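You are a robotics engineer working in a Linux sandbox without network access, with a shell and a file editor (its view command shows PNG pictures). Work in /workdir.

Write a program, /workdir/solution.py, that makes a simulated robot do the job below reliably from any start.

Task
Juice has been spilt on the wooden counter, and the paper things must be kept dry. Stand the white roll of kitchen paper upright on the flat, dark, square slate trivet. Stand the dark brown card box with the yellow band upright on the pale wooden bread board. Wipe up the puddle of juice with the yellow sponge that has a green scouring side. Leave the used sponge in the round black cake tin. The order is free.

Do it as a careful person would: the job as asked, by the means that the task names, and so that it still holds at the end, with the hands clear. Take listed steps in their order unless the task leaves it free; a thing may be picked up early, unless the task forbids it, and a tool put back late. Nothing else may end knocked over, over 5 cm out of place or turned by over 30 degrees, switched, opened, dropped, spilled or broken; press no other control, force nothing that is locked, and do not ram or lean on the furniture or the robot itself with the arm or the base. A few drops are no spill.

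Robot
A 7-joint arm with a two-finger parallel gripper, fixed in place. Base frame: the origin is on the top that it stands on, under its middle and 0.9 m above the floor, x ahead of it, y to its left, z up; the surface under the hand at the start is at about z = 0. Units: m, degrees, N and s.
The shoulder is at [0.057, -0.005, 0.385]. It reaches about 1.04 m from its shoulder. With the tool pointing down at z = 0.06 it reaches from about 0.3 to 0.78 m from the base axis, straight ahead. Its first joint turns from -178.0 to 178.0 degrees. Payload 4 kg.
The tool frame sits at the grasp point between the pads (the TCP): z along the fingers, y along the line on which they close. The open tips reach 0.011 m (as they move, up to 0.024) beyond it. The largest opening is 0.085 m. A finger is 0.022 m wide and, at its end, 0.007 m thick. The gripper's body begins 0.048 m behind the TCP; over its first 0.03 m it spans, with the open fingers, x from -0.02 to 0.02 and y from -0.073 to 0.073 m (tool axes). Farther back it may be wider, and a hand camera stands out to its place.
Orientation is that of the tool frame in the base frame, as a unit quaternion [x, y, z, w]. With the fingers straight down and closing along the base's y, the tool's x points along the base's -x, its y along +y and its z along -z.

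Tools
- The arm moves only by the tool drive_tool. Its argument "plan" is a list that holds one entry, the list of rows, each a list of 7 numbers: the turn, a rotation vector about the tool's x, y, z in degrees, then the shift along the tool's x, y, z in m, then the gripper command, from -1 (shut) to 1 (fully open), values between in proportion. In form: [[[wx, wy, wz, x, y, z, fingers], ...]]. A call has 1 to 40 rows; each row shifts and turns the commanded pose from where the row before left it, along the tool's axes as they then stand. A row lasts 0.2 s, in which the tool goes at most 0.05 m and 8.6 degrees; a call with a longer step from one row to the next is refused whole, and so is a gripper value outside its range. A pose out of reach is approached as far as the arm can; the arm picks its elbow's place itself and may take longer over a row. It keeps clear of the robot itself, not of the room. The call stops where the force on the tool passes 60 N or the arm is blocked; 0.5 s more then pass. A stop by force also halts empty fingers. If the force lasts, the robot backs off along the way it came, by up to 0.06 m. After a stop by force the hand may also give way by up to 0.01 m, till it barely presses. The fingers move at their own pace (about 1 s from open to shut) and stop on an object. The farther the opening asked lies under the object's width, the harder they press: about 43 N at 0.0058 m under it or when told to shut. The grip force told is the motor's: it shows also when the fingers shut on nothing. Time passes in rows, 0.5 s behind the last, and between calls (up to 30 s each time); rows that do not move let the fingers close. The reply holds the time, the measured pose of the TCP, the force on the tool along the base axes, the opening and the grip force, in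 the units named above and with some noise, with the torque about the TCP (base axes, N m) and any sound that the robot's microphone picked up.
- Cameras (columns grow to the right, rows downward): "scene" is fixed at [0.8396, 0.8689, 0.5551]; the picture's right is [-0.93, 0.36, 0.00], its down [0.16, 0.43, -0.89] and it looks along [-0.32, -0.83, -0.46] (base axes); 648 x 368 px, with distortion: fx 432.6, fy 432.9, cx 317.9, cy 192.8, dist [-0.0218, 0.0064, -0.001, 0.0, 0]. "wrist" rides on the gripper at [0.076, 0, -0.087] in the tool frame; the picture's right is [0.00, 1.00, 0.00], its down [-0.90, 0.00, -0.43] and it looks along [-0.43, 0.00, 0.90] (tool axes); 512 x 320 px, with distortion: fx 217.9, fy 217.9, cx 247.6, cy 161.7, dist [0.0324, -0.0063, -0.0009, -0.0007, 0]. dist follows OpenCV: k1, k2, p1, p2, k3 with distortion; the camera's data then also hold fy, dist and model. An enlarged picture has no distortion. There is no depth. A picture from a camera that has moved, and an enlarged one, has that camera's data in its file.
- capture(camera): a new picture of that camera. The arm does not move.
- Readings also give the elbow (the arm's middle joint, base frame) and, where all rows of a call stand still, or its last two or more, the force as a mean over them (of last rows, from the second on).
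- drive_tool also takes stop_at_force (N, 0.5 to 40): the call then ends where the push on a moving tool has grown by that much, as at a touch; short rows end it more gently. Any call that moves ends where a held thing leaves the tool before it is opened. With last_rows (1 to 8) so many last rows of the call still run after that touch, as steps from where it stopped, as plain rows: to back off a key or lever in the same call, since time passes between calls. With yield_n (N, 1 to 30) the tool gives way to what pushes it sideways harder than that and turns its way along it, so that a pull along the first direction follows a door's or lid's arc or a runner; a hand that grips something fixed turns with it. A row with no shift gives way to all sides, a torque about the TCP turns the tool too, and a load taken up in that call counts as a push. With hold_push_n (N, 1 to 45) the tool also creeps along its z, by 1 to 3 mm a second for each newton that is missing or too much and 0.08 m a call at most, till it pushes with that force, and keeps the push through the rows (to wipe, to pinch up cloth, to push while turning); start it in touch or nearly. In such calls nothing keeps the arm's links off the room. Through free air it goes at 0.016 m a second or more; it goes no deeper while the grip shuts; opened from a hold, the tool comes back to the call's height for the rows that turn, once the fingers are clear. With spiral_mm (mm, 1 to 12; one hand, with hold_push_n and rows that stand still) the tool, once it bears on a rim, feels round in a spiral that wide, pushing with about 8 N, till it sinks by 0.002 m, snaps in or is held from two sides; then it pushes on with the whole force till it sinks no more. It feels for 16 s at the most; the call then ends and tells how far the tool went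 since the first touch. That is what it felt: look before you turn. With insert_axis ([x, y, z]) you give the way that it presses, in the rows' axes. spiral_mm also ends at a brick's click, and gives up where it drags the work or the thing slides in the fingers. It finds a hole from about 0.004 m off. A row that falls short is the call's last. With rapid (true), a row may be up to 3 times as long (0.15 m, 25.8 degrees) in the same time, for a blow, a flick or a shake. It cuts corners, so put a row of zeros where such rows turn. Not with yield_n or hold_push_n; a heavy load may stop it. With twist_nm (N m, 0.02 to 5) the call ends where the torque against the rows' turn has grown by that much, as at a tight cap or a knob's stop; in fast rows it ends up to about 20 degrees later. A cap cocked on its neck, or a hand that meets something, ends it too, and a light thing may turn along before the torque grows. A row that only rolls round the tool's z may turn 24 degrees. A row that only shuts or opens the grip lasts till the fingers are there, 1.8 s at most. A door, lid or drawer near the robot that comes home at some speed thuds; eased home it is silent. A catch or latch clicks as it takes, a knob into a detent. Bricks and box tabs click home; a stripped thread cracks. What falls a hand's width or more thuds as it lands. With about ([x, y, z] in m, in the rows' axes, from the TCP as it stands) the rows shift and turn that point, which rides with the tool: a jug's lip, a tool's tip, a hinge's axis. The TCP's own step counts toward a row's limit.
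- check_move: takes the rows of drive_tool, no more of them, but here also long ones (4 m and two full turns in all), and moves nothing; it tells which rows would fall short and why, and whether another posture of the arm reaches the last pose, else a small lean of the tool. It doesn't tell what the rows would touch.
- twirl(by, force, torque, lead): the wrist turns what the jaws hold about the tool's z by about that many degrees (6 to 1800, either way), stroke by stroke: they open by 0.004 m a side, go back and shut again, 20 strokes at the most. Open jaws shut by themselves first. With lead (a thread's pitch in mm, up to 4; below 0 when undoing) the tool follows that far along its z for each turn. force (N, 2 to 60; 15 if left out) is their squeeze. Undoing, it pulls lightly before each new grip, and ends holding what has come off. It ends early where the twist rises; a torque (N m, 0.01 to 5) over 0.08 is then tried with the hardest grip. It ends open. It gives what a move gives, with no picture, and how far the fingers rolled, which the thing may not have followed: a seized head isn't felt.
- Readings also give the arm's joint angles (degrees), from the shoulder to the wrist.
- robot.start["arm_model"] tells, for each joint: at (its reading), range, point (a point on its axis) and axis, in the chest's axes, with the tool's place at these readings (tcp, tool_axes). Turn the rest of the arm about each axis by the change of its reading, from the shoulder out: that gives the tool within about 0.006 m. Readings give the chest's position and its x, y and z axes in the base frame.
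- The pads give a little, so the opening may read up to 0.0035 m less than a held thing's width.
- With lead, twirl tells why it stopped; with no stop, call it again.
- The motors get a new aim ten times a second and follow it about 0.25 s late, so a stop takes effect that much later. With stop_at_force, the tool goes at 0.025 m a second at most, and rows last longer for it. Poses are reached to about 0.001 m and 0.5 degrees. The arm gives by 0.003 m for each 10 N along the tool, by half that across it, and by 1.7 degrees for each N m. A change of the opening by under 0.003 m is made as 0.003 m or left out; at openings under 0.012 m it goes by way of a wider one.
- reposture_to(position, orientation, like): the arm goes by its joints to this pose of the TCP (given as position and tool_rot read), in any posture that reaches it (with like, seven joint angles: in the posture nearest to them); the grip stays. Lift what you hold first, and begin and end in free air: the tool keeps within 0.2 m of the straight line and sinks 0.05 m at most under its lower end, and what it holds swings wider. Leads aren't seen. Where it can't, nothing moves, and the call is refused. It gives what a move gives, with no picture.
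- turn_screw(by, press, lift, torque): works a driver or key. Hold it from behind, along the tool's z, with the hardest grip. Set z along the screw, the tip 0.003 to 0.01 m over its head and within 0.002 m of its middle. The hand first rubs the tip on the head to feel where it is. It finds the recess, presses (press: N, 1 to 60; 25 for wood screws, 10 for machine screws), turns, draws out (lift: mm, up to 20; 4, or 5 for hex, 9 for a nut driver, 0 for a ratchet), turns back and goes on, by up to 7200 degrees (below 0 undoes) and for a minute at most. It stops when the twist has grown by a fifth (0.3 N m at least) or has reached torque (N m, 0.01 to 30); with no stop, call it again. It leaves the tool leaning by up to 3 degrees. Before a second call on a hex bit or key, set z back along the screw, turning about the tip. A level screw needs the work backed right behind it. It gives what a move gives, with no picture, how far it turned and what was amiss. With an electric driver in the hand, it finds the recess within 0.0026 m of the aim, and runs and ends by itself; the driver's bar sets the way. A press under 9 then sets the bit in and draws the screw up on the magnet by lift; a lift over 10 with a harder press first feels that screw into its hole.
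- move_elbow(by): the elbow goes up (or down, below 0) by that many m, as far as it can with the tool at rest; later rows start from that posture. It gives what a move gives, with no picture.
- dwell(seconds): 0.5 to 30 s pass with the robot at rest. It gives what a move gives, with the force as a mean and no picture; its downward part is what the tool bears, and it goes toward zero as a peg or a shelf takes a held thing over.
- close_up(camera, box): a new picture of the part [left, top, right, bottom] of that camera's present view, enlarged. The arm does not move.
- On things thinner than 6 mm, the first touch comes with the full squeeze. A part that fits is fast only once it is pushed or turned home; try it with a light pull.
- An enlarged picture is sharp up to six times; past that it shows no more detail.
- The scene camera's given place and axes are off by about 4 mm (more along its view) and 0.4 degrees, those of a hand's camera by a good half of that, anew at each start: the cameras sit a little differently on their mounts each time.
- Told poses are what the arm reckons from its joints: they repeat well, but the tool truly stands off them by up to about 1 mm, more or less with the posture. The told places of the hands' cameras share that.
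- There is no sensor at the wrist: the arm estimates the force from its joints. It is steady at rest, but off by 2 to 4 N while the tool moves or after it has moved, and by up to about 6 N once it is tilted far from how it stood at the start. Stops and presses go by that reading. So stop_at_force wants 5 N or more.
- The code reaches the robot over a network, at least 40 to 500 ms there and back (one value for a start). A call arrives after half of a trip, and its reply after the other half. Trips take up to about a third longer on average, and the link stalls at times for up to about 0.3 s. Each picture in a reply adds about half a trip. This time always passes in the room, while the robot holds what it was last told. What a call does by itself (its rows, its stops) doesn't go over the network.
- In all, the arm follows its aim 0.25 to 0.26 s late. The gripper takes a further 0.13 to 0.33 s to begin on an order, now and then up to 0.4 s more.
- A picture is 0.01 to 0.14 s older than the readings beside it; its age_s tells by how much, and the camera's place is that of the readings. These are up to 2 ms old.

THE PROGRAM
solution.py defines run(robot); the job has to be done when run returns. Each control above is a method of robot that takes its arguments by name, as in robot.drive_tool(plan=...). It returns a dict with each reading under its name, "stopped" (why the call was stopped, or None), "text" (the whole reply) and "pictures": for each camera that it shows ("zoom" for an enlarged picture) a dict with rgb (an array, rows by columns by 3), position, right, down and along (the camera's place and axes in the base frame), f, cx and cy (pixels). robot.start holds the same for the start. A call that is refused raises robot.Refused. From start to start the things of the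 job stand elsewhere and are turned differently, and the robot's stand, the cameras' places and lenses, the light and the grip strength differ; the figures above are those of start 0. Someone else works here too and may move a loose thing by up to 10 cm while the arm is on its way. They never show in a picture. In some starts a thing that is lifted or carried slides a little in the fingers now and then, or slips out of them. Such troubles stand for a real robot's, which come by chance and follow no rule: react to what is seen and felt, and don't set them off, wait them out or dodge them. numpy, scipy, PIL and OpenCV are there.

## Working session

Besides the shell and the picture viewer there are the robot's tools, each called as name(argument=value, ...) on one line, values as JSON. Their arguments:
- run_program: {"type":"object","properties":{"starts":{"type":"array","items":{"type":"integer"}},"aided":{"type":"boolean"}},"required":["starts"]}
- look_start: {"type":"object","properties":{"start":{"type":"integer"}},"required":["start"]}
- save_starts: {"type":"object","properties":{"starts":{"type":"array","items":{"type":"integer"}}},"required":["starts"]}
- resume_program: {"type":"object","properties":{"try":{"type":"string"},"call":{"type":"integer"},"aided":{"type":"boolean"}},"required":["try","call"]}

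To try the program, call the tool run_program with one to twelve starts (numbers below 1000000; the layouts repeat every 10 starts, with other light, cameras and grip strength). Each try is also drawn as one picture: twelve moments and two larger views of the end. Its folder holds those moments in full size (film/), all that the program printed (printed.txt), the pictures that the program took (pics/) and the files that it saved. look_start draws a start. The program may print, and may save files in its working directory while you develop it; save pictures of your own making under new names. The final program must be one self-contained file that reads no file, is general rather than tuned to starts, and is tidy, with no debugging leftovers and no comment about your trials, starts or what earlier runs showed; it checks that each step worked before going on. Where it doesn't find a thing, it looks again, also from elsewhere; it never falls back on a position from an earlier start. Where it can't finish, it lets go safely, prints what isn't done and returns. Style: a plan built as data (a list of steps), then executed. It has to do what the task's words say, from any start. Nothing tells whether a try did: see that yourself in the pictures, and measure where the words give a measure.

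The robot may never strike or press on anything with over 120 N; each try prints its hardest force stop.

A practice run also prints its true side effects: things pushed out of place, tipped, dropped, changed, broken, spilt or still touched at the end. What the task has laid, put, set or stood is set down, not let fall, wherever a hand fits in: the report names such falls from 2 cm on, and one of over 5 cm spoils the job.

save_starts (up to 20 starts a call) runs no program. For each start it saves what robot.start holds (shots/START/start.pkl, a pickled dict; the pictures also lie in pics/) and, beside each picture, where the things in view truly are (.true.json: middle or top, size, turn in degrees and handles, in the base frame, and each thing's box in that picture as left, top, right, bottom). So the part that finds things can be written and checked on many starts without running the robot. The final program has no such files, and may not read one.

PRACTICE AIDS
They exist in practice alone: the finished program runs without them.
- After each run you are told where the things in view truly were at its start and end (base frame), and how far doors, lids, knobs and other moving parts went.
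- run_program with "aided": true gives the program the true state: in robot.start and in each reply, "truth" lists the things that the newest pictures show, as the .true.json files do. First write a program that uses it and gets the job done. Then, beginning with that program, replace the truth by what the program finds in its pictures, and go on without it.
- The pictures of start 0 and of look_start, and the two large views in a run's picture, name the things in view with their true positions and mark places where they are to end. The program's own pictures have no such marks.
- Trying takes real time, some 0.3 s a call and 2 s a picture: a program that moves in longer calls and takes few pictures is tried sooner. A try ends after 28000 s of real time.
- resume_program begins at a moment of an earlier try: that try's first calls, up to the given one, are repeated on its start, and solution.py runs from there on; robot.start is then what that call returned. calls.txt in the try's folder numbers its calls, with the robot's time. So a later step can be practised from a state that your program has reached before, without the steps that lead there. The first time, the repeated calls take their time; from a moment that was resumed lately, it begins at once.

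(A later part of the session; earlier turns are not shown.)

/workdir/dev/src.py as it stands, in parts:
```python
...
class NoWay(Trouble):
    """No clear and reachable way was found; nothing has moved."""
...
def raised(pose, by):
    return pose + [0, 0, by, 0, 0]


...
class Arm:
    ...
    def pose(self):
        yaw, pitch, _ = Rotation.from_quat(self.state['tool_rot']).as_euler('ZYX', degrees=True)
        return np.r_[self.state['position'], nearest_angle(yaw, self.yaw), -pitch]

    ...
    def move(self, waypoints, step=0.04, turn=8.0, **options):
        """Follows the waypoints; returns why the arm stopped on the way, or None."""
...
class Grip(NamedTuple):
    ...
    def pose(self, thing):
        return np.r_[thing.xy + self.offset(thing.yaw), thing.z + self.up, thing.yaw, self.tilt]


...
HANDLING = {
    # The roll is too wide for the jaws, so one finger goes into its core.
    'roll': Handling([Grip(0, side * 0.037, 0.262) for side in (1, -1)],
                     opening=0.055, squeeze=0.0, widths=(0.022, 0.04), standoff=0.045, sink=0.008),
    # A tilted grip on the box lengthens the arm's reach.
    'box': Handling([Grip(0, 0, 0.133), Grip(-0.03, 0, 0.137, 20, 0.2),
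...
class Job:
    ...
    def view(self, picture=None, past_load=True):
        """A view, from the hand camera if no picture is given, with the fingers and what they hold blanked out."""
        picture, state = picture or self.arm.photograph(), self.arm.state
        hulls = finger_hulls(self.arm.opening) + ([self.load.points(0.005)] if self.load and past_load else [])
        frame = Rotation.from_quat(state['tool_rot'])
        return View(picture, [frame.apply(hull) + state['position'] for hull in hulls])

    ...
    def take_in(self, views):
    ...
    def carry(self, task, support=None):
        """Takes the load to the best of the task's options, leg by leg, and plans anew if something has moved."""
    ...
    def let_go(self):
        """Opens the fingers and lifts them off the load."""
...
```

```bash
cd /workdir && sed -n 480,940p dev/src.py
```

```text
    return ramp(red + yellow, -0.35, -0.15) * ramp(red, -0.3, -0.15)


def orange(light, red, yellow):
    return np.where((red > -0.1) & (yellow > -0.2) & (np.abs(light) < 0.7), red + yellow + 0.25 * light, np.nan)


def is_wood(light, red, yellow):
    return (red + yellow > -0.22) & (warmth(red, yellow) > -0.075) & (light > -0.7)


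def is_wall(light, red, yellow):
    return (red + yellow < -0.42) & (light > 0.15)


def is_floor(light, red, yellow):
    return (red + yellow > -0.33) & (warmth(red, yellow) < -0.1) & (light > -0.2)


def wood_colour(views, points):
    """The colour that a camera gives the wood, which is the reddest broad surface among the points."""
    colours = np.hstack([view.colours_at(at_height(points.reshape(-1, 2), 0.0)) for view in views])
    reddest = np.median(colours[:, colours[1] > np.nanpercentile(colours[1], 92) - 0.1], axis=1)
    return np.median(colours[:, is_wood(*(colours - reddest[:, None]))], axis=1)


def find_counter(views):
    """Fits the strip of wood that lies between the pale wall and the tiled floor, and under the robot."""
    step = 0.005
    points = grid(np.arange(-0.2, 1.2, 0.01), np.arange(-1.1, 1.1, 0.01)).reshape(-1, 2)
    points = points[np.linalg.norm(points, axis=1) < 1.15]
    wood = wood_colour(views, points[np.linalg.norm(points, axis=1) < 0.7])
    colours = np.stack([view.colours_at(at_height(points, 0.0)) - wood[:, None] for view in views], axis=1)
    woods, walls, floors = (test(*colours).sum(0) for test in (is_wood, is_wall, is_floor))
    lines = np.arange(-1.2, 1.2, step)
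    backs = np.flatnonzero((lines > 0.1 - Counter.DEPTH) & (lines < -0.1))
    fits = []
    for normal in heading(np.arange(0, 360, 1.0)):
        strips = np.searchsorted(lines, points @ normal)
        behind = np.cumsum(np.bincount(strips, walls - 3 * woods - 3 * floors, len(lines)))
        ahead = (floors - woods).sum() - np.cumsum(np.bincount(strips, floors - woods, len(lines)))
        scores = behind[backs] + ahead[backs + round(Counter.DEPTH / step)]
        fits.append((scores.max(), Counter(normal, lines[backs[scores.argmax()]])))
    return max(fits, key=lambda fit: fit[0])[1]


class Kind(NamedTuple):
    """What a thing looks like."""
    shape: Prism
    tint: Callable
    taper: float = 0.0      # how far its foot lies inside its top; a large one where only the top has the tint
    hole: float = 0.0       # the width of a round hole in its top
    farthest: float = 0.85  # how far from the arm's axis it is looked for


KINDS = {
    'roll': Kind(Prism(0.11, 0.11, 0.27, round=True), white, hole=0.04),
    'box': Kind(Prism(0.115, 0.045, 0.16), brown_or_yellow, farthest=1.05),
    'tin': Kind(Prism(0.21, 0.21, 0.075, round=True, hollow=True), black, taper=0.015),
    'sponge': Kind(Prism(0.09, 0.06, 0.032), green_or_yellow, taper=0.003),
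    'board': Kind(Prism(0.30, 0.15, 0.014), pale, taper=1.0, farthest=1.15),
    'trivet': Kind(Prism(0.17, 0.17, 0.008), dark, taper=1.0),
}
SUPPORTS = ('tin', 'board', 'trivet')
WATCHED = ('board',)  # the load hides these from the hand camera, so the room's camera keeps up with them


class Matcher:
    """Finds a thing by how well its silhouette parts its tint from the surroundings in some views."""

    def __init__(self, kind, views, wood, hidden, foot_at, solids=()):
        self.kind, self.foot_at, self.solids = kind, foot_at, solids
        self.layers = [(view, view.layer(kind.tint, wood, hidden)) for view in views]
        self.expected = 1.0

    def contrasts(self, places, foot, gaps, count):
        """For each place (x, y, yaw) and point of the silhouette: the contrast across it, and whether it is in view."""
        shape = self.kind.shape
        points, normals = shape.outline(count)
        tapers = np.full(len(points), self.kind.taper)
        if self.kind.hole:
            points, normals = np.vstack([points, normals * self.kind.hole / 2]), np.vstack([normals, -normals])
            tapers = np.r_[tapers, np.ones(count)]
        points, normals = places[:, None, :2] + turned(points, places[:, 2:]), turned(normals, places[:, 2:])
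        total, seen = 0.0, 0
        for view, layer in self.layers:
            eye = view.camera['position']
            outward = ((points - eye[:2]) * normals).sum(-1)
            by_top = outward * (eye[2] - foot) > (outward - tapers) * (eye[2] - foot - shape.height)
            edge, z = points - (tapers * ~by_top)[..., None] * normals, foot + shape.height * by_top
            for gap in gaps:
                inner, outer = (view.sample(layer, at_height(edge + way * gap * normals, z)) for way in (-1, 1))
                total, seen = total + np.nan_to_num(inner - outer), seen + np.isfinite(inner - outer)
        return total / np.maximum(seen, 1), seen > 0

    def share_in_view(self, thing):
        return self.contrasts(np.array([[*thing.xy, thing.yaw]]), thing.z, (0.008,), 32)[1].mean()

    def rate(self, places, foot, gaps, count):
        """The mean contrast; if less than the expected share of the silhouette is in view, the rest counts as none."""
        contrast, seen = self.contrasts(places, foot, gaps, count)
        return contrast.mean(-1) / np.maximum(seen.mean(-1), self.expected)

    def score(self, thing):
        has_room = all(solid.sideways(thing.skin()).min() > -0.008 for solid in self.solids)
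        return has_room * self.rate(np.array([[*thing.xy, thing.yaw]]), thing.z, (0.008,), 32)[0]

    def fit(self, place):
        """Climbs from a place to the nearest best one; returns its score and the thing standing there."""
        foot = self.foot_at(place[:2])
        moves = grid([0, -1, 1], [0, -1, 1], [0] if self.kind.shape.round else [0, -1, 1]).reshape(-1, 3)
        for size in (0.006, 0.003, 0.0015, 0.0007):
            for _ in range(8):
                places = place + moves * [size, size, np.degrees(2 * size / self.kind.shape.length)]
                best = np.argmax(self.rate(places, foot, (0.002, 0.005, 0.009), 48))
                place = places[best]
                if best == 0:
                    break
        thing = self.kind.shape.at(place[:2], place[2], self.foot_at(place[:2]))
        return self.score(thing), thing

    def search(self, spots, middle, radius=0.13):
        """The score of the best fit that starts from one of the spots round the middle, and that fit."""
        shape, spots = self.kind.shape, spots[np.linalg.norm(spots - middle, axis=-1) < radius]
        if not shape.round:
            middles = [view.sample(layer, at_height(spots, shape.height)) for view, layer in self.layers]
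            spots = spots[~(np.array(middles) < 0.2).all(0)]
        yaws = [0.0] if shape.round else np.arange(0, shape.symmetry, 10.0)
        places = np.vstack([at_height(spots, yaw) for yaw in yaws])
        scores = self.rate(places, 0.0, (0.012,), 20)
        fits = [(0.0, None)]
        while len(places) and len(fits) <= 3:
            seed = places[np.argmax(scores)]
            fits.append(self.fit(seed))
            apart = np.linalg.norm(places[:, :2] - seed[:2], axis=1) > 0.04
            places, scores = places[apart], scores[apart]
        return max(fits, key=lambda fit: fit[0])


class World:
    """What is known of the counter and of all that is on it."""
    POOR_FIT, FAIR_FIT, GOOD_FIT = 0.4, 0.5, 0.6
    JUICE_CELL = 0.003
    CLUTTER_HEIGHT = 0.21
    CLUTTER_OVERHANG = 0.03

    def __init__(self, counter, views):
        self.counter = counter
        self.cells, self.fine_cells = counter.cells(0.01), counter.cells(self.JUICE_CELL)
        self.wood = wood_colour(views, self.cells)
        self.things = {}
        self.room_camera_errors = {}
        self.clutter = cKDTree(np.zeros((0, 2)))
        self.spill = None
        self.wet = np.zeros(self.fine_cells.shape[:2], bool)

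    @property
    def juice(self):
        return self.fine_cells[self.wet]

    def thing(self, name):
        if name not in self.things:
            raise Trouble(f'the {name} is not to be seen standing anywhere')
        return self.things[name]

    def foot_at(self, xy):
        """The height of what a thing at that place stands on."""
        supports = [self.things[name] for name in SUPPORTS if name in self.things]
        return max([support.floor for support in supports if support.sideways(xy) < 0], default=0.0)

    def matcher(self, name, views):
        """A matcher for a thing, blind where taller things stand, and the spots at which the thing could be."""
        kind = KINDS[name]
        taller = [thing for thing in self.things.values() if thing.height > kind.shape.height and not thing.hollow]
        foot_at, solids = (lambda xy: 0.0, []) if name in SUPPORTS else (self.foot_at, taller)
        spots = self.cells.reshape(-1, 2)
        for solid in solids:
            spots = spots[solid.sideways(spots) > kind.shape.width / 2 - 0.005]
        return Matcher(kind, views, self.wood, [*taller, STAND[0]], foot_at, solids), spots

    def locate(self, name, views):
        """Looks for a thing near its last place, then all over the counter; forgets it if it is nowhere."""
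        matcher, spots = self.matcher(name, views)
        score, found = 0.0, None
        if name in self.things:
            share = matcher.share_in_view(self.things[name])
            if share < 0.25:
                return
            matcher.expected = max(0.6, share)
            score, found = matcher.search(spots, self.things.pop(name).xy)
            debug('locate', name, score, found, matcher.expected)
            score += 0.1
        if score < 0.75:
            matcher.expected = 0.85
            elsewhere = matcher.search(spots, ARM_AXIS, KINDS[name].farthest)
            debug('locate', name, *elsewhere, matcher.expected)
            score, found = elsewhere if elsewhere[0] > score else (score, found)
        if score > self.FAIR_FIT:
            self.things[name] = found

    def follow(self, name, views):
        """Keeps up with a thing from views that may show only part of it; False if it has plainly gone."""
        (matcher, spots), last = self.matcher(name, views), self.things[name]
        share = matcher.expected = matcher.share_in_view(last)
        if share < 0.25:
            return True
        score, found = matcher.fit(np.r_[last.xy, last.yaw])
        debug('locate', name + '?', score, found, share)
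        if score > self.GOOD_FIT and share > 0.5:
            self.things[name] = found
        elif found.shift_from(last) > 0.015:
            score = matcher.score(last)
            debug('locate', name + '?!', score, last, share)
        if score < (0.8 if share > 0.5 else self.POOR_FIT):
            matcher.expected = max(0.6, share)
            other_score, other = matcher.search(spots, last.xy)
            debug('locate', name + '??', other_score, other, share)
            if other_score > max(self.GOOD_FIT, score + 0.15):
                score, self.things[name] = other_score, other
        return score > self.POOR_FIT or share < 0.4

    def watch(self, name, view):
        """Keeps up with a thing through the room's camera, whose error the first sighting shows; False if it moved."""
        view.colour += self.wood - wood_colour([view], self.cells)
        (matcher, spots), last = self.matcher(name, [view]), self.things[name]
        matcher.expected = max(0.6, matcher.share_in_view(last))
        score, seen = matcher.search(spots, last.xy)
        debug('locate', name + '@', score, seen, matcher.expected)
        if score > self.FAIR_FIT:
            found = seen.at(seen.xy - self.room_camera_errors.setdefault(name, seen.xy - last.xy), seen.yaw)
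            debug('watch', found.shift_from(last))
            if found.shift_from(last) > 0.02:
                self.things[name] = found
        return self.things[name] is last

    def sag(self, name, thing, view):
        """How much lower than the given thing the one in the view seems to be, judged by its size."""
        matcher = Matcher(KINDS[name], [view], self.wood, [], self.foot_at)
        nudges = grid(np.arange(-6, 7) * 0.002, np.arange(-3, 4) * 0.0015).reshape(-1, 2)
        places = at_height(thing.xy + turned(nudges, thing.yaw), thing.yaw)
        sags = np.arange(-0.006, 0.056, 0.002)
        scores = [matcher.contrasts(places, thing.z - sag, (0.001, 0.002), 48) for sag in sags]
        scores = [(contrast.sum(-1) / np.maximum(seen.sum(-1), 12)).max() for contrast, seen in scores]
        debug('sag', sags[np.argmax(scores)], (np.array(scores) * 100).round().astype(int))
        return sags[np.argmax(ndimage.gaussian_filter1d(scores, 1.0))]

    def overhead(self, views, tint, cells, margin):
        """A tint at points of the bare counter, one map for each view."""
        hidden, points = [*self.things.values(), *STAND[:2]], at_height(cells, 0.0)
        return np.array([view.sample(view.layer(tint, self.wood, hidden, margin), points) for view in views])

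    def map_clutter(self, views):
        """Whatever hides a broad patch of wood from every view and is not a known thing is an obstacle."""
        maps = self.overhead(views, wooden, self.cells, 0.006)
        patches = np.isfinite(maps).any(0) & ~(maps > 0.5).any(0)
        self.clutter = cKDTree(self.cells[ndimage.binary_opening(patches, np.ones((5, 5)))])

    def map_juice(self, views):
        """Juice is more orange than the wood round it. Where no view shows the counter, the old map stands."""
        maps = self.overhead(views, orange, self.fine_cells, 0.012)
        for layer in maps:
            known = np.isfinite(layer)
            levels = np.where(known, layer, np.median(layer[known]) if known.any() else 0.0)
            layer -= (cv2.medianBlur(np.clip(levels * 200 + 128, 0, 255).astype(np.uint8), 75) - 128.0) / 200
        seen = np.isfinite(maps).sum(0)
        excess = np.nansum(maps, 0) / np.maximum(seen, 1)
        wet = ndimage.binary_opening(excess > 0.13, np.ones((3, 3)))
        debug('juice', excess, wet)
        labels, count = ndimage.label(wet)
        if self.spill is None:
            sure = (seen > 1) & (np.linalg.norm(self.fine_cells - ARM_AXIS, axis=-1) < 0.85)
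            weights = ndimage.sum(excess * sure, labels, range(1, count + 1)) * self.JUICE_CELL ** 2
            if count == 0 or weights.max() < 2e-4:
                return
            self.spill = labels == 1 + np.argmax(weights)
        wet &= np.isin(labels, labels[ndimage.binary_dilation(self.spill, iterations=2)])
        self.wet = np.where(seen > 0, wet, self.wet)

    def distance(self, points, ignore=()):
        """How far points are from the wall, the robot's stand, the clutter and the things."""
        sideways = self.clutter.query(points[..., :2], distance_upper_bound=0.2)[0] - self.CLUTTER_OVERHANG
        prisms = [*STAND, *(thing for name, thing in self.things.items() if name not in ignore)]
        return np.min([self.counter.from_wall(points), prism_distance(sideways, points[..., 2] - self.CLUTTER_HEIGHT),
                       *(prism.distance(points) for prism in prisms)], axis=0)


# ---------------------------------------------------------------- planning

class Grip(NamedTuple):
    """Where the tool holds a thing: along its length, across it and up from its foot, and with what tilt."""
    along: float
    across: float
    up: float
    tilt: float = 0.0
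    cost: float = 0.0

    def offset(self, yaw):
        return turned(np.array([self.along, self.across]), yaw)

    def pose(self, thing):
        return np.r_[thing.xy + self.offset(thing.yaw), thing.z + self.up, thing.yaw, self.tilt]


class Handling(NamedTuple):
    grips: list
    opening: float          # of the fingers as they come and go
    squeeze: float          # the opening that is asked for to hold it
    widths: tuple           # the least and the greatest opening that it shows when held
    standoff: float         # the rise that frees the fingers
    sink: float = 0.0       # how far the fingers sink as they open, so that it cannot cling to one of them
    paper: bool = True
    deep: bool = False      # held so deep that it could slide onto the counter and still be in the fingers


HANDLING = {
    # The roll is too wide for the jaws, so one finger goes into its core.
    'roll': Handling([Grip(0, side * 0.037, 0.262) for side in (1, -1)],
                     opening=0.055, squeeze=0.0, widths=(0.022, 0.04), standoff=0.045, sink=0.008),
    # A tilted grip on the box lengthens the arm's reach.
    'box': Handling([Grip(0, 0, 0.133), Grip(-0.03, 0, 0.137, 20, 0.2),
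                     Grip(-0.036, 0, 0.137, 35, 0.35), Grip(-0.036, 0, 0.137, 48, 0.48)],
                    opening=0.075, squeeze=0.0, widths=(0.036, 0.056), standoff=0.065, deep=True),
    # The sponge is held high up, so that the fingertips stay off the counter as it wipes.
    'sponge': Handling([Grip(along, 0, 0.029, tilt, abs(tilt) / 50 + abs(along) * 20)
                        for along, tilt in product((0, -0.012, 0.012), (0, -12, 12, -24, 24))],
                       opening=0.082, squeeze=0.045, widths=(0.035, 0.063), standoff=0.04, paper=False),
}
CARRY_HEIGHT = 0.028
LOOK_HEIGHT = 0.035


class Load(NamedTuple):
    name: str
    grip: Grip

    @lru_cache(maxsize=64)
    def points(self, grow=0.0):
        """Tool-frame points on the held thing."""
        shape = KINDS[self.name].shape
        pose = self.grip.pose(shape)
        return attitude(pose).inv().apply(shape.skin(grow) - pose[:3])

    def standing(self, pose, foot):
        """The held thing as it stands once the tool has let go of it at a pose."""
        return KINDS[self.name].shape.at(pose[:2] - self.grip.offset(pose[3]), pose[3], foot)


class Option(NamedTuple):
    """Some work for the tool: the poses that it goes through once it has come to the first of them."""
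    cost: float
    poses: np.ndarray
    grip: Grip = None


class Task(NamedTuple):
    """What is to be done with a load: its options, what they may touch, and a test of what is to follow."""
    options: Callable
    touching: tuple = ()
    leads_on: Callable = None


def reachable(options):
    """The options that the arm can reach, cheapest first."""
    options = list(options)
    if not options:
        return []
    firsts = np.cumsum([0] + [len(option.poses) for option in options[:-1]])
    within = np.logical_and.reduceat(strain(np.vstack([option.poses for option in options])) == 0, firsts)
    return sorted((option for option, good in zip(options, within) if good), key=lambda option: option.cost)


def needed(choice):
    if choice is None:
        raise NoWay('there is no clear way within reach')
    return choice


class Planner:
    """Lists what the tool could do, and finds clear ways to it."""
    TIGHT, TRAVEL, ROOMY = 0.003, 0.018, 0.04
    PATIENCE = 36

    def __init__(self, arm, world):
        self.arm, self.world = arm, world
        self.dead_ends = 0

    def clearance(self, poses, opening, load=None, ignore=()):
        """At each pose, the least gap between the hand or its load and anything else.

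        A load also has to stay over the counter, and paper off the juice.
        """
        balls = hand_balls(opening)
        if load is None:
            return (self.world.distance(carried(poses, balls[:, :3]), ignore) - balls[:, 3]).min(1)
        foot, _ = np.split(load.points(), 2)
        balls = np.vstack([balls, at_height(foot, 0.0)])
        points = carried(poses, balls[:, :3])
        gaps = (self.world.distance(points, (*ignore, load.name)) - balls[:, 3]).min(1)
        shadow = points[:, balls[:, 3] == 0, :2]
        gaps = np.minimum(gaps, Counter.DEPTH - self.world.counter.from_wall(shadow.mean(1)))
        if HANDLING[load.name].paper:
            gaps = np.minimum(gaps, cKDTree(self.world.juice).query(shadow)[0].min(1) - 0.005)
        return gaps

    def ways(self, start, goal, load):
        """Waypoints that may lead from start to goal, best first: a load stays low, an empty hand goes over things."""
        shift = goal[:2] - start[:2]
        sideways = turned(shift / max(np.linalg.norm(shift), 1e-6), 90)
        lowest, ways = min(start[2], goal[2]), []
        heights = [lowest] + [z for z in lowest + np.array([0.02, 0.04, 0.07, 0.11, 0.16, 0.22, 0.3]) if z < 0.46]
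        bulges = (0, -0.05, 0.05, -0.1, 0.1, -0.17, 0.17, -0.25, 0.25)
        for z, bulge, share, square in product(heights, bulges, (0.5, 0, 1), (True, False)):
            first, last = (raised(end, max(0.0, z - end[2])) for end in (start, goal))
            middle = (first[:3] + last[:3]) / 2 + [*(bulge * sideways), 0]
            via = np.r_[middle, start[3:] + share * (goal[3:] - start[3:])]
            cost = abs(bulge) + 0.04 * abs(share - 0.5) + 0.15 * (not square) + (8 * z if load else abs(z - 0.33))
            ways.append((cost, np.array([start, first, via, last, goal] if square else [start, via, goal])))
        distinct = {way[np.r_[True, np.diff(way, axis=0).any(1)]].tobytes(): (cost, way)
                    for cost, way in sorted(ways, key=lambda entry: -entry[0])}
        return [way for _, way in sorted(distinct.values(), key=lambda entry: entry[0])]

    def route(self, start, joints, work, opening, load):
        """Waypoints from start to the work's first pose, and the joint angles at the end of the work; or None."""
        ends = np.array([start, work[0]])
        end_gaps, start_strain = self.clearance(ends, opening, load) - 0.003, strain(ends)[0]
        ways, rehearsals = self.ways(*ends, load), 0
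        middles = np.array([way[len(way) // 2] for way in ways])
        for way in compress(ways, self.clearance(middles, opening, load) >= min(self.TRAVEL, *end_gaps)):
            poses = subdivide(way, 0.02, 7)
            near = np.linalg.norm(poses[:, None, :2] - ends[:, :2], axis=-1) < 0.05
            if (strain(poses) > near[:, 0] * (start_strain + 0.003)).any():
                continue
            least_gaps = np.where(near, end_gaps, np.inf).min(1, initial=self.TRAVEL)
            if (self.clearance(poses, opening, load) < least_gaps).any():
                continue
            last, links = self.arm.rehearse(joints, subdivide([*way, *work], 0.03, 8))
            if last is not None and self.world.distance(links).min() > LINK_RADIUS + 0.01:
                return way[1:], last
            rehearsals += 1
            if rehearsals == 25:
                break
        return None

    def choose(self, options, opening, load=None, touching=(), start=None, leads_on=None):
        """The best of the options to which there is a way, and that way; or None.

        The work may touch the things named. The start is a pose with its joint angles. Where leads_on
        is given, it has to accept the option and the state in which that leaves the arm.
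        """
        if start is None:
            self.dead_ends = 0
        rated = []
        for option in reachable(options)[:200]:
            gap = self.clearance(subdivide(option.poses, 0.02, 7), opening, load, touching).min()
            if gap > self.TIGHT:
                rated.append((option.cost + 15 * max(0.0, self.ROOMY - gap), option))
        for cost, option in sorted(rated, key=lambda entry: entry[0])[:4 if start else 8]:
            found = self.route(*(start or (self.arm.pose, self.arm.joints)), option.poses, opening, load)
            debug('choose', len(rated), cost, option.poses[-1], option.grip, None if found is None else found[0])
            if found and (leads_on is None or leads_on(option, (option.poses[-1], found[1]))):
                return option, found[0]
```

```bash
cd /workdir && sed -n 940,1400p dev/src.py; cat dev/build.sh; cat dev/tail.py; cat dev/inject.py
```

```text
                return option, found[0]
            self.dead_ends += found is None
            if self.dead_ends > self.PATIENCE:
                break
        return None

    def choose_grasp(self, name, task, start=None):
        """The best grasp of a thing after which the task can be done with it, and the way there; or None."""
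        handling = HANDLING[name]
        later = {grip[:4]: reachable(task.options(Load(name, grip))) for grip in handling.grips}
        grips = [grip._replace(cost=grip.cost + later[grip[:4]][0].cost) for grip in handling.grips if later[grip[:4]]]

        def leads_on(option, state):
            load = Load(name, option.grip)
            return self.choose(later[option.grip[:4]], handling.widths[1], load, task.touching, state, task.leads_on)

        return self.choose(self.grasps(name, grips), handling.opening, None, (name,), start, leads_on)

    def staging(self, name, task):
        """The task of standing a thing where it can be taken anew, with the grip that suits the given task best."""
        suited = [(grip.cost + option.cost, grip) for grip in HANDLING[name].grips
                  for option in reachable(task.options(Load(name, grip)))[:1]]
        if not suited:
            raise NoWay(f'the place for the {name} is out of reach')
        things = self.world.things
        thing = things[name]

        def leads_on(option, state):
            before = dict(things)
            things[name] = Load(name, option.grip).standing(option.poses[1], 0.0)
            found = self.choose_grasp(name, task, (state[0], self.arm.upright(state[0])))
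            things.clear()
            things.update(before)
            return found

        return Task(lambda load: self.settings_aside(load, thing.xy, min(suited)[1]), leads_on=leads_on)

    def awkwardness(self, pose):
        """The camera is best kept on the room's side, a tilted tool in line with the arm, and the elbow bent."""
        from_room = wrapped(pose[3] - bearing(self.world.counter.normal))
        from_arm = pose[3] - bearing(pose[:2] - ARM_AXIS)
        stretch = max(0.0, np.linalg.norm(shoulder_to_wrist(pose)) - 0.70)
        return 0.001 * abs(from_room) + 0.0005 * abs(from_arm) + 0.0001 * abs(from_arm * pose[4]) + 20 * stretch

    def grasps(self, name, grips):
        """Hover, grasp and lift, for each of the grips and each way round."""
        thing = self.world.thing(name)
        yaws = np.arange(-240, 240, 15.0) if thing.round else thing.yaw + 180.0 * np.arange(-2, 3)
        for grip, yaw in product(grips, yaws):
            pose = grip.pose(thing.at(thing.xy, yaw))
            lift = self.lift(pose, thing.z)
            poses = np.array([raised(pose, HANDLING[name].standoff + LOOK_HEIGHT), pose, lift])
            yield Option(grip.cost + self.awkwardness(pose), poses, grip)

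    def lift(self, pose, foot):
        return raised(pose, CARRY_HEIGHT + max(0.0, 0.006 - foot))

    def setting(self, load, thing, cost, over=0.0):
        """Hover, set down and withdraw, so that the load comes to stand like the thing."""
        pose = load.grip.pose(thing)
        poses = [raised(pose, over + CARRY_HEIGHT - 0.004), pose, raised(pose, over + HANDLING[load.name].standoff)]
        return Option(cost + self.awkwardness(pose), np.array(poses), load.grip)

    def settings_on(self, load, name):
        """Ways to stand the load wholly on or in a support, near its middle."""
        support, shape = self.world.thing(name), KINDS[load.name].shape
        offsets = grid(np.arange(-8, 9), np.arange(-3, 4)).reshape(-1, 2) * 0.01
        spots = support.xy + turned(offsets, support.yaw)
        for yaw in bearing(support.xy - ARM_AXIS) + np.arange(-150, 151, 15.0):
            margins = -support.sideways(spots[:, None] + shape.at((0, 0), yaw).skin()[:, :2]).max(1)
            for spot, margin in zip(spots[margins > 0.008], margins[margins > 0.008]):
                cost = 10 * np.linalg.norm(spot - support.xy) + 20 * max(0.0, 0.03 - margin)
                yield self.setting(load, shape.at(spot, yaw, support.floor), cost, over=support.top - support.floor)

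    def settings_aside(self, load, near, next_grip=None):
        """Ways to stand the load on the bare counter near a place, where it can be taken again with the next grip."""
        next_load = Load(load.name, next_grip or load.grip)
        spots = self.world.cells[::2, :-8:2].reshape(-1, 2)
        things = [KINDS[load.name].shape.at(spot, bearing(spot - ARM_AXIS), 0.0) for spot in spots]
        poses = np.array([next_load.grip.pose(thing) for thing in things])
        nearer = np.c_[poses[:, :2] - 0.015 * heading(poses[:, 3]), poses[:, 2:]]
        gaps = self.clearance(poses, HANDLING[load.name].opening, next_load)
        for thing, gap in compress(zip(things, gaps), (gaps > 0.01) & (strain(poses) + strain(nearer) == 0)):
            yield self.setting(load, thing, np.linalg.norm(thing.xy - near) + 15 * max(0.0, self.ROOMY - gap))

    def wipes(self, load):
        """Hover, then strokes to and fro across the juice with the sponge's long side leading.

        The sponge overshoots the juice at the ends and at the sides, by less where room is short.
        """
        shape, juice = KINDS[load.name].shape, self.world.juice
        yaws = bearing(juice.mean(0) - ARM_AXIS) + np.arange(-150, 151, 15.0)
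        overshoots = ((0.05, 0.018, 0.0), (0.025, 0.01, 0.7), (0.008, 0.004, 1.4), (-0.012, -0.008, 3.0))
        for (at_ends, at_sides, cost), yaw, way in product(overshoots, yaws, (1, -1)):
            local = turned(juice, -yaw)
            middle, half = (local.max(0) + local.min(0)) / 2, np.ptp(local, axis=0) / 2
            spread = max(0.0, half[0] + at_sides - shape.length / 2)
            stroke = max(0.012, half[1] + at_ends - shape.width / 2)
            lanes = np.linspace(-spread, spread, 2 + int(spread / 0.02))
            corners = [(lane, (-1) ** index * end * stroke) for index, lane in enumerate(lanes) for end in (-way, way)]
            poses = [load.grip.pose(shape.at(turned(middle + corner, yaw), yaw, 0.0)) for corner in corners]
            poses = np.array([raised(poses[0], 0.035), *poses, raised(poses[-1], 0.035)])
            yield Option(cost + self.awkwardness(poses[1]), poses, load.grip)

    def viewpoints(self, load, xy, aim):
        """Poses at which a place on the counter lies at the given point of the tool frame."""
        for yaw in bearing(xy - ARM_AXIS) + np.arange(-150, 151, 15.0):
            pose = np.r_[xy, 0.0, yaw, load.grip.tilt]
            pose[:3] -= attitude(pose).apply(aim)
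            yield Option(self.awkwardness(pose), pose[None])


# ---------------------------------------------------------------- doing

# Views of the counter, as (along it, out from the wall, height, turn from facing the room, tilt).
# The second round is for what the first one misses.
SURVEYS = (((0.37, 0.32, 0.45, 0, 15), (0.36, 0.17, 0.43, 0, 0), (0.55, 0.17, 0.42, 0, 0),
            (0.58, 0.33, 0.43, 0, 12), (0.74, 0.39, 0.40, -80, 35)),
           ((0.57, 0.43, 0.42, 0, 0), (0.47, 0.24, 0.49, 0, 0), (0.40, 0.43, 0.45, 0, 0), (0.30, 0.40, 0.29, 0, 0)))

# Points of the tool frame that the hand camera sees past a load.
AHEAD_OF_LOAD = (0.076, 0.0, 0.29)
BESIDE_LOAD = ((0.03, -0.17, 0.31), (0.03, 0.17, 0.31))


class Job:
    """The robot's skills."""

    def __init__(self, robot):
        self.arm = Arm(robot)
        self.load = None
        self.sag_at_grasp = 0.0
        self.dropped = set()
        self.has_wiped = False
        self.world = self.planner = None

    def view(self, picture=None, past_load=True):
        """A view, from the hand camera if no picture is given, with the fingers and what they hold blanked out."""
        picture, state = picture or self.arm.photograph(), self.arm.state
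        hulls = finger_hulls(self.arm.opening) + ([self.load.points(0.005)] if self.load and past_load else [])
        frame = Rotation.from_quat(state['tool_rot'])
        return View(picture, [frame.apply(hull) + state['position'] for hull in hulls])

    def get_bearings(self):
        """Rises clear of the post, swings clear of the wall, takes up a good posture and looks over the counter."""
        arm = self.arm
        pose = raised(arm.pose, max(0.0, 0.33 - arm.pose[2]))
        swing = [pose] + [swung(pose, -turn) for turn in np.arange(5, bearing(pose[:2] - ARM_AXIS) - 50, 5)]
        arm.go([*swing, raised(swing[-1], 0.46 - pose[2])])
        first_view = self.view()
        counter, swing = find_counter([first_view]), [arm.pose]
        side = np.sign(turned(arm.pose[:2] - ARM_AXIS, 90) @ counter.normal)
        while counter.from_wall(swing[-1]) < 0.28 and len(swing) < 15:
            swing.append(swung(swing[-1], 5 * side))
        arm.go(swing)
        arm.straighten(np.r_[swing[-1][:3], bearing(counter.normal), 0.0])
        views = []
        for spot in SURVEYS[0]:
            arm.go([self.survey_pose(counter, *spot)])
            views.append(self.view())
            counter = find_counter([first_view, *views])
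        self.world = World(counter, views)
        self.planner = Planner(arm, self.world)
        self.take_in(views)
        for name in list(self.world.things):
            self.watch(name)

    @staticmethod
    def survey_pose(counter, along, out, z, turn, tilt):
        return np.r_[counter.point(along, out), z, bearing(counter.normal) + turn, tilt]

    def take_in(self, views):
        for name in KINDS:
            self.world.locate(name, views)
        for name in HANDLING:
            thing = self.world.things.get(name)
            if thing and thing.z != self.world.foot_at(thing.xy):
                self.world.locate(name, views)
        self.world.map_clutter(views)
        self.world.map_juice(views)

    def survey(self):
        """Looks over the whole counter with an empty hand, and from further places if something is missing."""
        arm, views = self.arm, []
        for spots in SURVEYS:
            poses = [self.survey_pose(self.world.counter, *spot) for spot in spots]
            if np.linalg.norm(poses[-1][:2] - arm.pose[:2]) < np.linalg.norm(poses[0][:2] - arm.pose[:2]):
                poses.reverse()
            options = [Option(10.0 * rank, pose[None]) for rank, pose in enumerate(poses)]
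            while choice := self.planner.choose(options, arm.opening):
                visited, way = choice
                options = [option for option in options if option is not visited]
                arm.go(way)
                if abs(arm.joints[2]) > np.radians(10) and arm.pose[2] > 0.38:
                    arm.straighten(way[-1])
                if arm.aim != FULL_OPENING:
                    arm.grip(FULL_OPENING)
                views.append(self.view())
            self.take_in(views or [self.view()])
            if len(self.world.things) == len(KINDS) and self.world.spill is not None:
                break

    def look(self, view, target=None):
        """Follows the things in a view; tells whether they are all still where they were."""
        before = dict(self.world.things)
        for name in before:
            if not self.world.follow(name, [view]) and name == target:
                raise Lost(f'the {name} is no longer where it was')
        return all(thing.shift_from(before[name]) < 0.015 for name, thing in self.world.things.items())

    def watch(self, name):
        """False if the room's camera shows that a thing has been moved."""
        return name not in WATCHED or self.world.watch(name, self.view(self.arm.photograph('scene')))

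    def peek(self, xy, aim):
        """Carries the load to where the hand camera sees a place past it, and returns that view."""
        self.carry(Task(lambda load: self.planner.viewpoints(load, xy, aim)))
        return self.view()

    def seek(self, name):
        """Looks for a thing round its last place, past either side of the load."""
        views, xy = [], self.world.things[name].xy
        for aim in BESIDE_LOAD:
            with suppress(NoWay):
                views.append(self.peek(xy, aim))
        if not views or not self.world.follow(name, views):
            raise Trouble(f'the {name} is not to be seen past the {self.load.name}')

    def holds(self, name):
        return self.load is not None and self.load.name == name

    def feels_load(self):
        return self.arm.opening > HANDLING[self.load.name].widths[0] and self.arm.state['grip_force'] > 2

    def check_hold(self):
        if not self.feels_load() or self.arm.opening > HANDLING[self.load.name].widths[1]:
            raise Trouble(f'the {self.load.name} is not properly in the fingers')

    def sag(self, picture):
        pose = self.arm.pose
        thing = self.load.standing(pose, pose[2] - self.load.grip.up)
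        return self.world.sag(self.load.name, thing, self.view(picture, past_load=False))

    def check_slide(self, picture):
        """A load that has slid far down in the fingers has to be taken anew."""
        name, grip = self.load
        slide = self.sag(picture) - self.sag_at_grasp if HANDLING[name].deep else 0.0
        if slide > 0.013:
            self.load = Load(name, grip._replace(up=grip.up + slide))
            raise Trouble(f'the {name} has slid in the fingers')

    def carry(self, task, support=None):
        """Takes the load to the best of the task's options, leg by leg, and plans anew if something has moved."""
        for _ in range(5):
            option, way = needed(self.planner.choose(task.options(self.load), self.arm.opening, self.load,
                                                     task.touching, leads_on=task.leads_on))
            if len(way) > 2 and np.array_equal(way[-1, :2], way[-2, :2]):
                way = way[:-1]
            poses = subdivide([self.arm.pose, *way], 0.02, 7)
            for leg in np.array_split(poses, int(np.ceil(len(poses) / 7))):
                self.arm.go(leg, 0.02, 4.0, stop_at_force=10)
                self.check_hold()
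                picture = self.arm.photograph()
                if np.linalg.norm(leg[-1, :2] - way[-1, :2]) > 0.01:
                    self.check_slide(picture)
                if not self.look(self.view(picture), support):
                    break
            else:
                if self.watch(support):
                    return option
        raise Trouble('things keep moving')

    def pick(self, name, task):
        """Takes a thing with a grip that suits the task."""
        arm, handling = self.arm, HANDLING[name]
        self.free_hand()
        arm.grip(handling.opening)
        for _ in range(5):
            option, way = needed(self.planner.choose_grasp(name, task))
            arm.go(way)
            if self.look(self.view(), name):
                break
        else:
            raise Trouble('things keep moving')
        thing, yaw = self.world.thing(name), option.poses[0, 3]
        grasp = option.grip.pose(thing.at(thing.xy, yaw if thing.round else nearest_angle(thing.yaw, yaw, 180)))
        arm.go([raised(grasp, handling.standoff)], step=0.02)
        arm.go([grasp], step=0.005, stop_at_force=8)
        arm.grip(handling.squeeze)
        self.load = Load(name, option.grip)
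        del self.world.things[name]
        self.check_hold()
        if handling.deep:
            self.sag_at_grasp = self.sag(arm.photograph())
        arm.go([self.planner.lift(grasp, thing.z)], step=0.008)
        self.check_hold()
        if handling.deep:
            self.check_slide(arm.photograph())

    def place(self, task, support=None):
        """Carries the load to the best of the task's settings and sets it down."""
        name = self.load.name
        _, pose, _ = self.carry(task, support).poses
        self.lower(pose[2])
        if self.arm.pose[2] - pose[2] > (0.042 if HANDLING[name].deep else 0.026):
            self.arm.move([raised(self.arm.pose, 0.03)], step=0.01)
            raise Lost(f'the {name} has met something on its way down')
        self.let_go()
        self.dropped.discard(name)

    def lower(self, z):
        """Goes straight down till the load touches, which it should at the given height of the tool."""
        self.arm.move([np.r_[self.arm.pose[:2], z - 0.008, self.arm.pose[3:]]], step=0.004, stop_at_force=6)
        debug('touch', self.arm.pose)

    def let_go(self):
        """Opens the fingers and lifts them off the load."""
        arm, pose, load = self.arm, self.arm.pose, self.load
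        handling = HANDLING[load.name]
        if handling.sink:
            arm.grip(arm.opening + 0.01)
            arm.aim = handling.opening
            arm.move([raised(pose, -handling.sink)], step=0.002)
        arm.grip(handling.opening)
        self.world.things[load.name] = load.standing(pose, self.world.foot_at(load.standing(pose, 0.0).xy))
        self.load = None
        arm.move([raised(pose, handling.standoff)], step=0.01)

    def stand_on(self, name, support):
        """Puts a thing on or in a support; if no one grip suits both places, it is first stood where one does."""
        touching = () if self.world.thing(support).hollow else (support,)
        task = Task(lambda load: self.planner.settings_on(load, support), touching)
        if not self.holds(name):
            try:
                self.pick(name, task)
            except NoWay:
                staging = self.planner.staging(name, task)
                self.pick(name, staging)
                self.place(staging)
                self.survey()
                self.pick(name, task)
        try:
            self.place(task, support)
        except Lost as trouble:
            print(f'  Trouble: {trouble}')
            self.seek(support)
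            self.place(task, support)
        self.survey()

    def wipe(self):
        """Wipes across the juice with the sponge, looks, and goes over what is left."""
        arm, world = self.arm, self.world
        if world.spill is None:
            raise Trouble('no puddle is to be seen')
        if not self.holds('sponge'):
            self.pick('sponge', Task(self.planner.wipes))
        for _ in range(4):
            _, *strokes, _ = self.carry(Task(self.planner.wipes)).poses
            self.lower(strokes[0][2] - 0.004)
            in_touch = [raised(pose, arm.pose[2] - pose[2]) for pose in strokes[1:]]
            stopped = arm.move(in_touch, step=0.012, hold_push_n=8)
            debug('wiped', arm.pose, arm.state['contact_force'])
            self.has_wiped = True
            if stopped:
                raise Trouble(f'the wiping was stopped: {stopped}')
            arm.move([raised(arm.pose, 0.04)], step=0.01)
            world.map_juice([self.peek(world.fine_cells[world.spill].mean(0), AHEAD_OF_LOAD)])
            if self.is_dry():
                return

    def is_dry(self):
        return self.world.spill is not None and self.world.wet.sum() * World.JUICE_CELL ** 2 < 1e-4

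    def stands_on(self, name, support):
        things = self.world.things
        if name in self.dropped or name not in things or support not in things:
            return False
        return things[support].sideways(things[name].skin()).max() < 0.006

    def free_hand(self):
        """Stands whatever is held on a dry and free spot nearby or, failing that, where it is."""
        if self.load and self.feels_load():
            here = self.load.standing(self.arm.pose, 0.0)
            gap = self.planner.clearance(self.load.grip.pose(here)[None], self.arm.opening, self.load)[0]
            if gap < 0.005 or self.world.foot_at(here.xy) > 0:
                attempt(self.place, Task(lambda load: self.planner.settings_aside(load, here.xy)))
        if self.load:
            if self.feels_load():
                self.lower(self.load.grip.up)
            else:
                self.dropped.add(self.load.name)
            self.let_go()

    def recover(self):
        """Lets go safely, rises and looks over the counter anew."""
        self.free_hand()
        if self.arm.pose[2] < 0.3:
            self.arm.move([raised(self.arm.pose, 0.05)], step=0.01)
        self.survey()


class Step(NamedTuple):
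    title: str
    act: Callable
    is_done: Callable
    arguments: tuple = ()
    is_due: Callable = lambda job: True


PLAN = [
    Step('stand the kitchen roll on the trivet', Job.stand_on, Job.stands_on, ('roll', 'trivet')),
    Step('stand the box on the bread board', Job.stand_on, Job.stands_on, ('box', 'board')),
    Step('wipe up the juice with the sponge', Job.wipe, Job.is_dry),
    Step('leave the sponge in the cake tin', Job.stand_on, Job.stands_on, ('sponge', 'tin'),
         is_due=lambda job: job.has_wiped),
]
ROUNDS, TRIES = 3, 2


def run(robot):
    job = Job(robot)
    if any(attempt(job.get_bearings) for _ in range(TRIES)):
        for _, step, _ in product(range(ROUNDS), PLAN, range(TRIES)):
            if step.is_due(job) and not step.is_done(job, *step.arguments):
                print(f'Now: {step.title}')
                if not attempt(step.act, job, *step.arguments):
                    attempt(job.recover)
        attempt(job.free_hand)
    undone = [step.title for step in PLAN if job.world is None or not step.is_done(job, *step.arguments)]
    print('Not done: ' + '; '.join(undone) if undone else 'All done.')


def debug(*what):
    pass
cd /workdir; cat dev/src.py dev/tail.py > solution.py; python -c "import solution"


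# ======== development only
import pickle, time
np.set_printoptions(precision=3, suppress=True, linewidth=200)
REC = dict(views=[], juice=[], calls=[])
import builtins
LOG = []
def print(*a):
    LOG.append(' '.join(map(str, a)))
    if not LOG[-1].startswith(('   ', '  #', 'Now')): builtins.print(*a)
def debug(*what):
    if what[0] == 'juice':
        REC['juice'].append((len(REC['views']), what[1].astype(np.float16), what[2])); return
    if what[0] == 'locate':
        f = what[3]; print('    locate %s %.2f (%.2f)' % (*what[1:3], what[4]), None if f is None else np.array([f.x, f.y, f.z, f.yaw])); return
    print('   ', *[str(w).replace('\n', '') for w in what])
class Spy:
    def __init__(s, robot): s.r = robot; s.start = robot.start; s.Refused = robot.Refused; s.n = 0; s.last = robot.start
    def __getattr__(s, name):
        def call(**kw):
            t = getattr(s.r, name)(**kw); s.n += 1
            if name != 'capture':
                REC['calls'].append((name, kw, {k: s.last[k] for k in ('position', 'tool_rot', 'joint angles')}, {k: t[k] for k in ('position', 'tool_rot', 'joint angles', 'stopped')})); s.last = t
                extra = [l for l in t['text'].split('\n') if l.split(':')[0] not in ('clock', 'position', 'tool_rot', 'contact_force', 'mean force', 'torque', 'opening', 'grip_force', 'joint angles', 'elbow', 'chest position', 'chest axes', 'truth') and 'joints allow' not in l]
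                print('  #%d %s t=%.0f' % (s.n, name[:5], t['clock']), t['position'], t['joint angles'], 'F', t['contact_force'], 'op', t['opening'], t['grip_force'], (t['stopped'] or '')[:70], ' '.join(l for l in extra if l != t['stopped'])[:200])
            elif kw['camera'] == 'scene':
                print('  #%d scene view' % s.n); REC.setdefault('scenes', []).append(t['pictures']['scene'])
            else:
                print('  #%d picture %d' % (s.n, len(REC['views'])), [(x['name'][-5:], x['centre'], x.get('yaw'), x.get('tilt')) for x in t.get('truth', []) if x['name'] in ('kitchen roll', 'chicory box', 'sponge')])
                REC['views'].append(dict(name=str(len(REC['views'])), pic=t['pictures']['wrist'], truth=t.get('truth'), load=(JOB[0].load and (JOB[0].load.name, tuple(JOB[0].load.grip))),
                                         st={k: v for k, v in s.last.items() if k not in ('pictures', 'truth')}))
            return t
        return call
JOB = []
_init = Job.__init__
def _init2(self, robot): _init(self, robot); JOB.append(self)
Job.__init__ = _init2
_run = run
def run(robot):
    t = time.process_time()
    try:
        _run(Spy(robot))
    finally:
        print('cpu %.0f' % (time.process_time() - t))
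        open('log.txt', 'w').write('\n'.join(LOG))
        pickle.dump(REC, open('survey.pkl', 'wb'))

# ======== development only: false beliefs stand in for things that have been moved
RNG = None; SHIFTED = set()
def shift(job, name, lo=0.04, hi=0.1):
    global RNG
    RNG = RNG or np.random.default_rng(int(job.arm.robot.start['pictures']['wrist']['rgb'].sum()))
    w = job.world
    if name in SHIFTED or name not in w.things: return
    SHIFTED.add(name); t = w.things[name]
    for _ in range(200):
        d = RNG.uniform(lo, hi); c = t.at(t.xy + heading(RNG.uniform(0, 360)) * d, t.yaw + RNG.uniform(-20, 20)); P = c.skin()
        if (w.distance(P, (name,)).min() > .01 and w.counter.from_wall(P).max() < .56 and (not len(w.juice) or c.sideways(w.juice).min() > 0.01)
                and all(c.sideways(o.skin()).min() > .01 for m, o in w.things.items() if m != name)
                and 0.27 < np.linalg.norm(c.xy - ARM_AXIS) < max(np.linalg.norm(t.xy - ARM_AXIS), 0.62)):
            w.things[name] = c; print('shift', name, (c.xy - t.xy).round(3)); return
_pick, _place, _look = Job.pick, Job.place, Job.look
def pick(self, name, task):
    if MODE == 'early': shift(self, name)
    return _pick(self, name, task)
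def place(self, task, support=None):
    if support and MODE == 'early': shift(self, support)
    return _place(self, task, support)
def look(self, view, target=None):
    r = _look(self, view, target)
    if MODE == 'late' and r and target in HANDLING: shift(self, target, 0.02, 0.1)
    return r
Job.pick, Job.place, Job.look = pick, place, look
```

```bash
cd /workdir && cp dev/src.py dev/src_v4.py && python - <<'EOF'
s = open('dev/src.py').read()
def rep(a, b):
    global s
    assert s.count(a) == 1, (s.count(a), a)
    s = s.replace(a, b)
rep("[:4 if start else 8]", "[:4 if start else 16]")
rep("""            self.take_in(views or [self.view()])
""", """            if not views:
                raise NoWay('there is no clear way to a view of the counter')
            self.take_in(views)
""")
rep("""        _, pose, _ = self.carry(task, support).poses
""", """        _, pose, clear = self.carry(task, support).poses
""")
rep("""        self.let_go()
        self.dropped.discard(name)
""", """        self.let_go(clear[2] - pose[2])
        self.dropped.discard(name)
""")
rep("""    def let_go(self):
        \"\"\"Opens the fingers and lifts them off the load.\"\"\"
""", """    def let_go(self, rise):
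        \"\"\"Opens the fingers and lifts them off the load.\"\"\"
""")
rep("""        arm.move([raised(pose, handling.standoff)], step=0.01)
""", """        arm.move([raised(pose, rise)], step=0.01)
""")
rep("""            self.let_go()

""", """            self.let_go(HANDLING[self.load.name].standoff)

""")
open('dev/src.py', 'w').write(s)
EOF
sh dev/build.sh; grep -n "let_go" dev/*.py | grep -v src_v; time python dev/fake.py base 2>&1 | tail -40
```

```text
dev/fake.py:48:        def let_go(s):
dev/fake.py:49:            r.width=0; base.let_go(s)
dev/src.py:1249:        self.let_go(clear[2] - pose[2])
dev/src.py:1257:    def let_go(self, rise):
dev/src.py:1333:            self.let_go(HANDLING[self.load.name].standoff)
Traceback (most recent call last):
  File "/workdir/dev/fake.py", line 59, in <module>
    for l in range(10): trial(l,0,[])
                        ~~~~~^^^^^^^^
  File "/workdir/dev/fake.py", line 53, in trial
    S.run(r); L=np.array(r.log); T=w.things
    ~~~~~^^^
  File "/workdir/dev/src.py", line 1367, in run
    if not attempt(step.act, job, *step.arguments):
           ~~~~~~~^^^^^^^^^^^^^^^^^^^^^^^^^^^^^^^^
  File "/workdir/dev/src.py", line 35, in attempt
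    action(*arguments)
    ~~~~~~^^^^^^^^^^^^
  File "/workdir/dev/src.py", line 1284, in stand_on
    self.place(task, support)
    ~~~~~~~~~~^^^^^^^^^^^^^^^
  File "/workdir/dev/src.py", line 1249, in place
    self.let_go(clear[2] - pose[2])
    ~~~~~~~~~~~^^^^^^^^^^^^^^^^^^^^
TypeError: trial.<locals>.J.let_go() takes 1 positional argument but 2 were given
real	0m0.727s
user	0m0.898s
sys	0m0.036s
```

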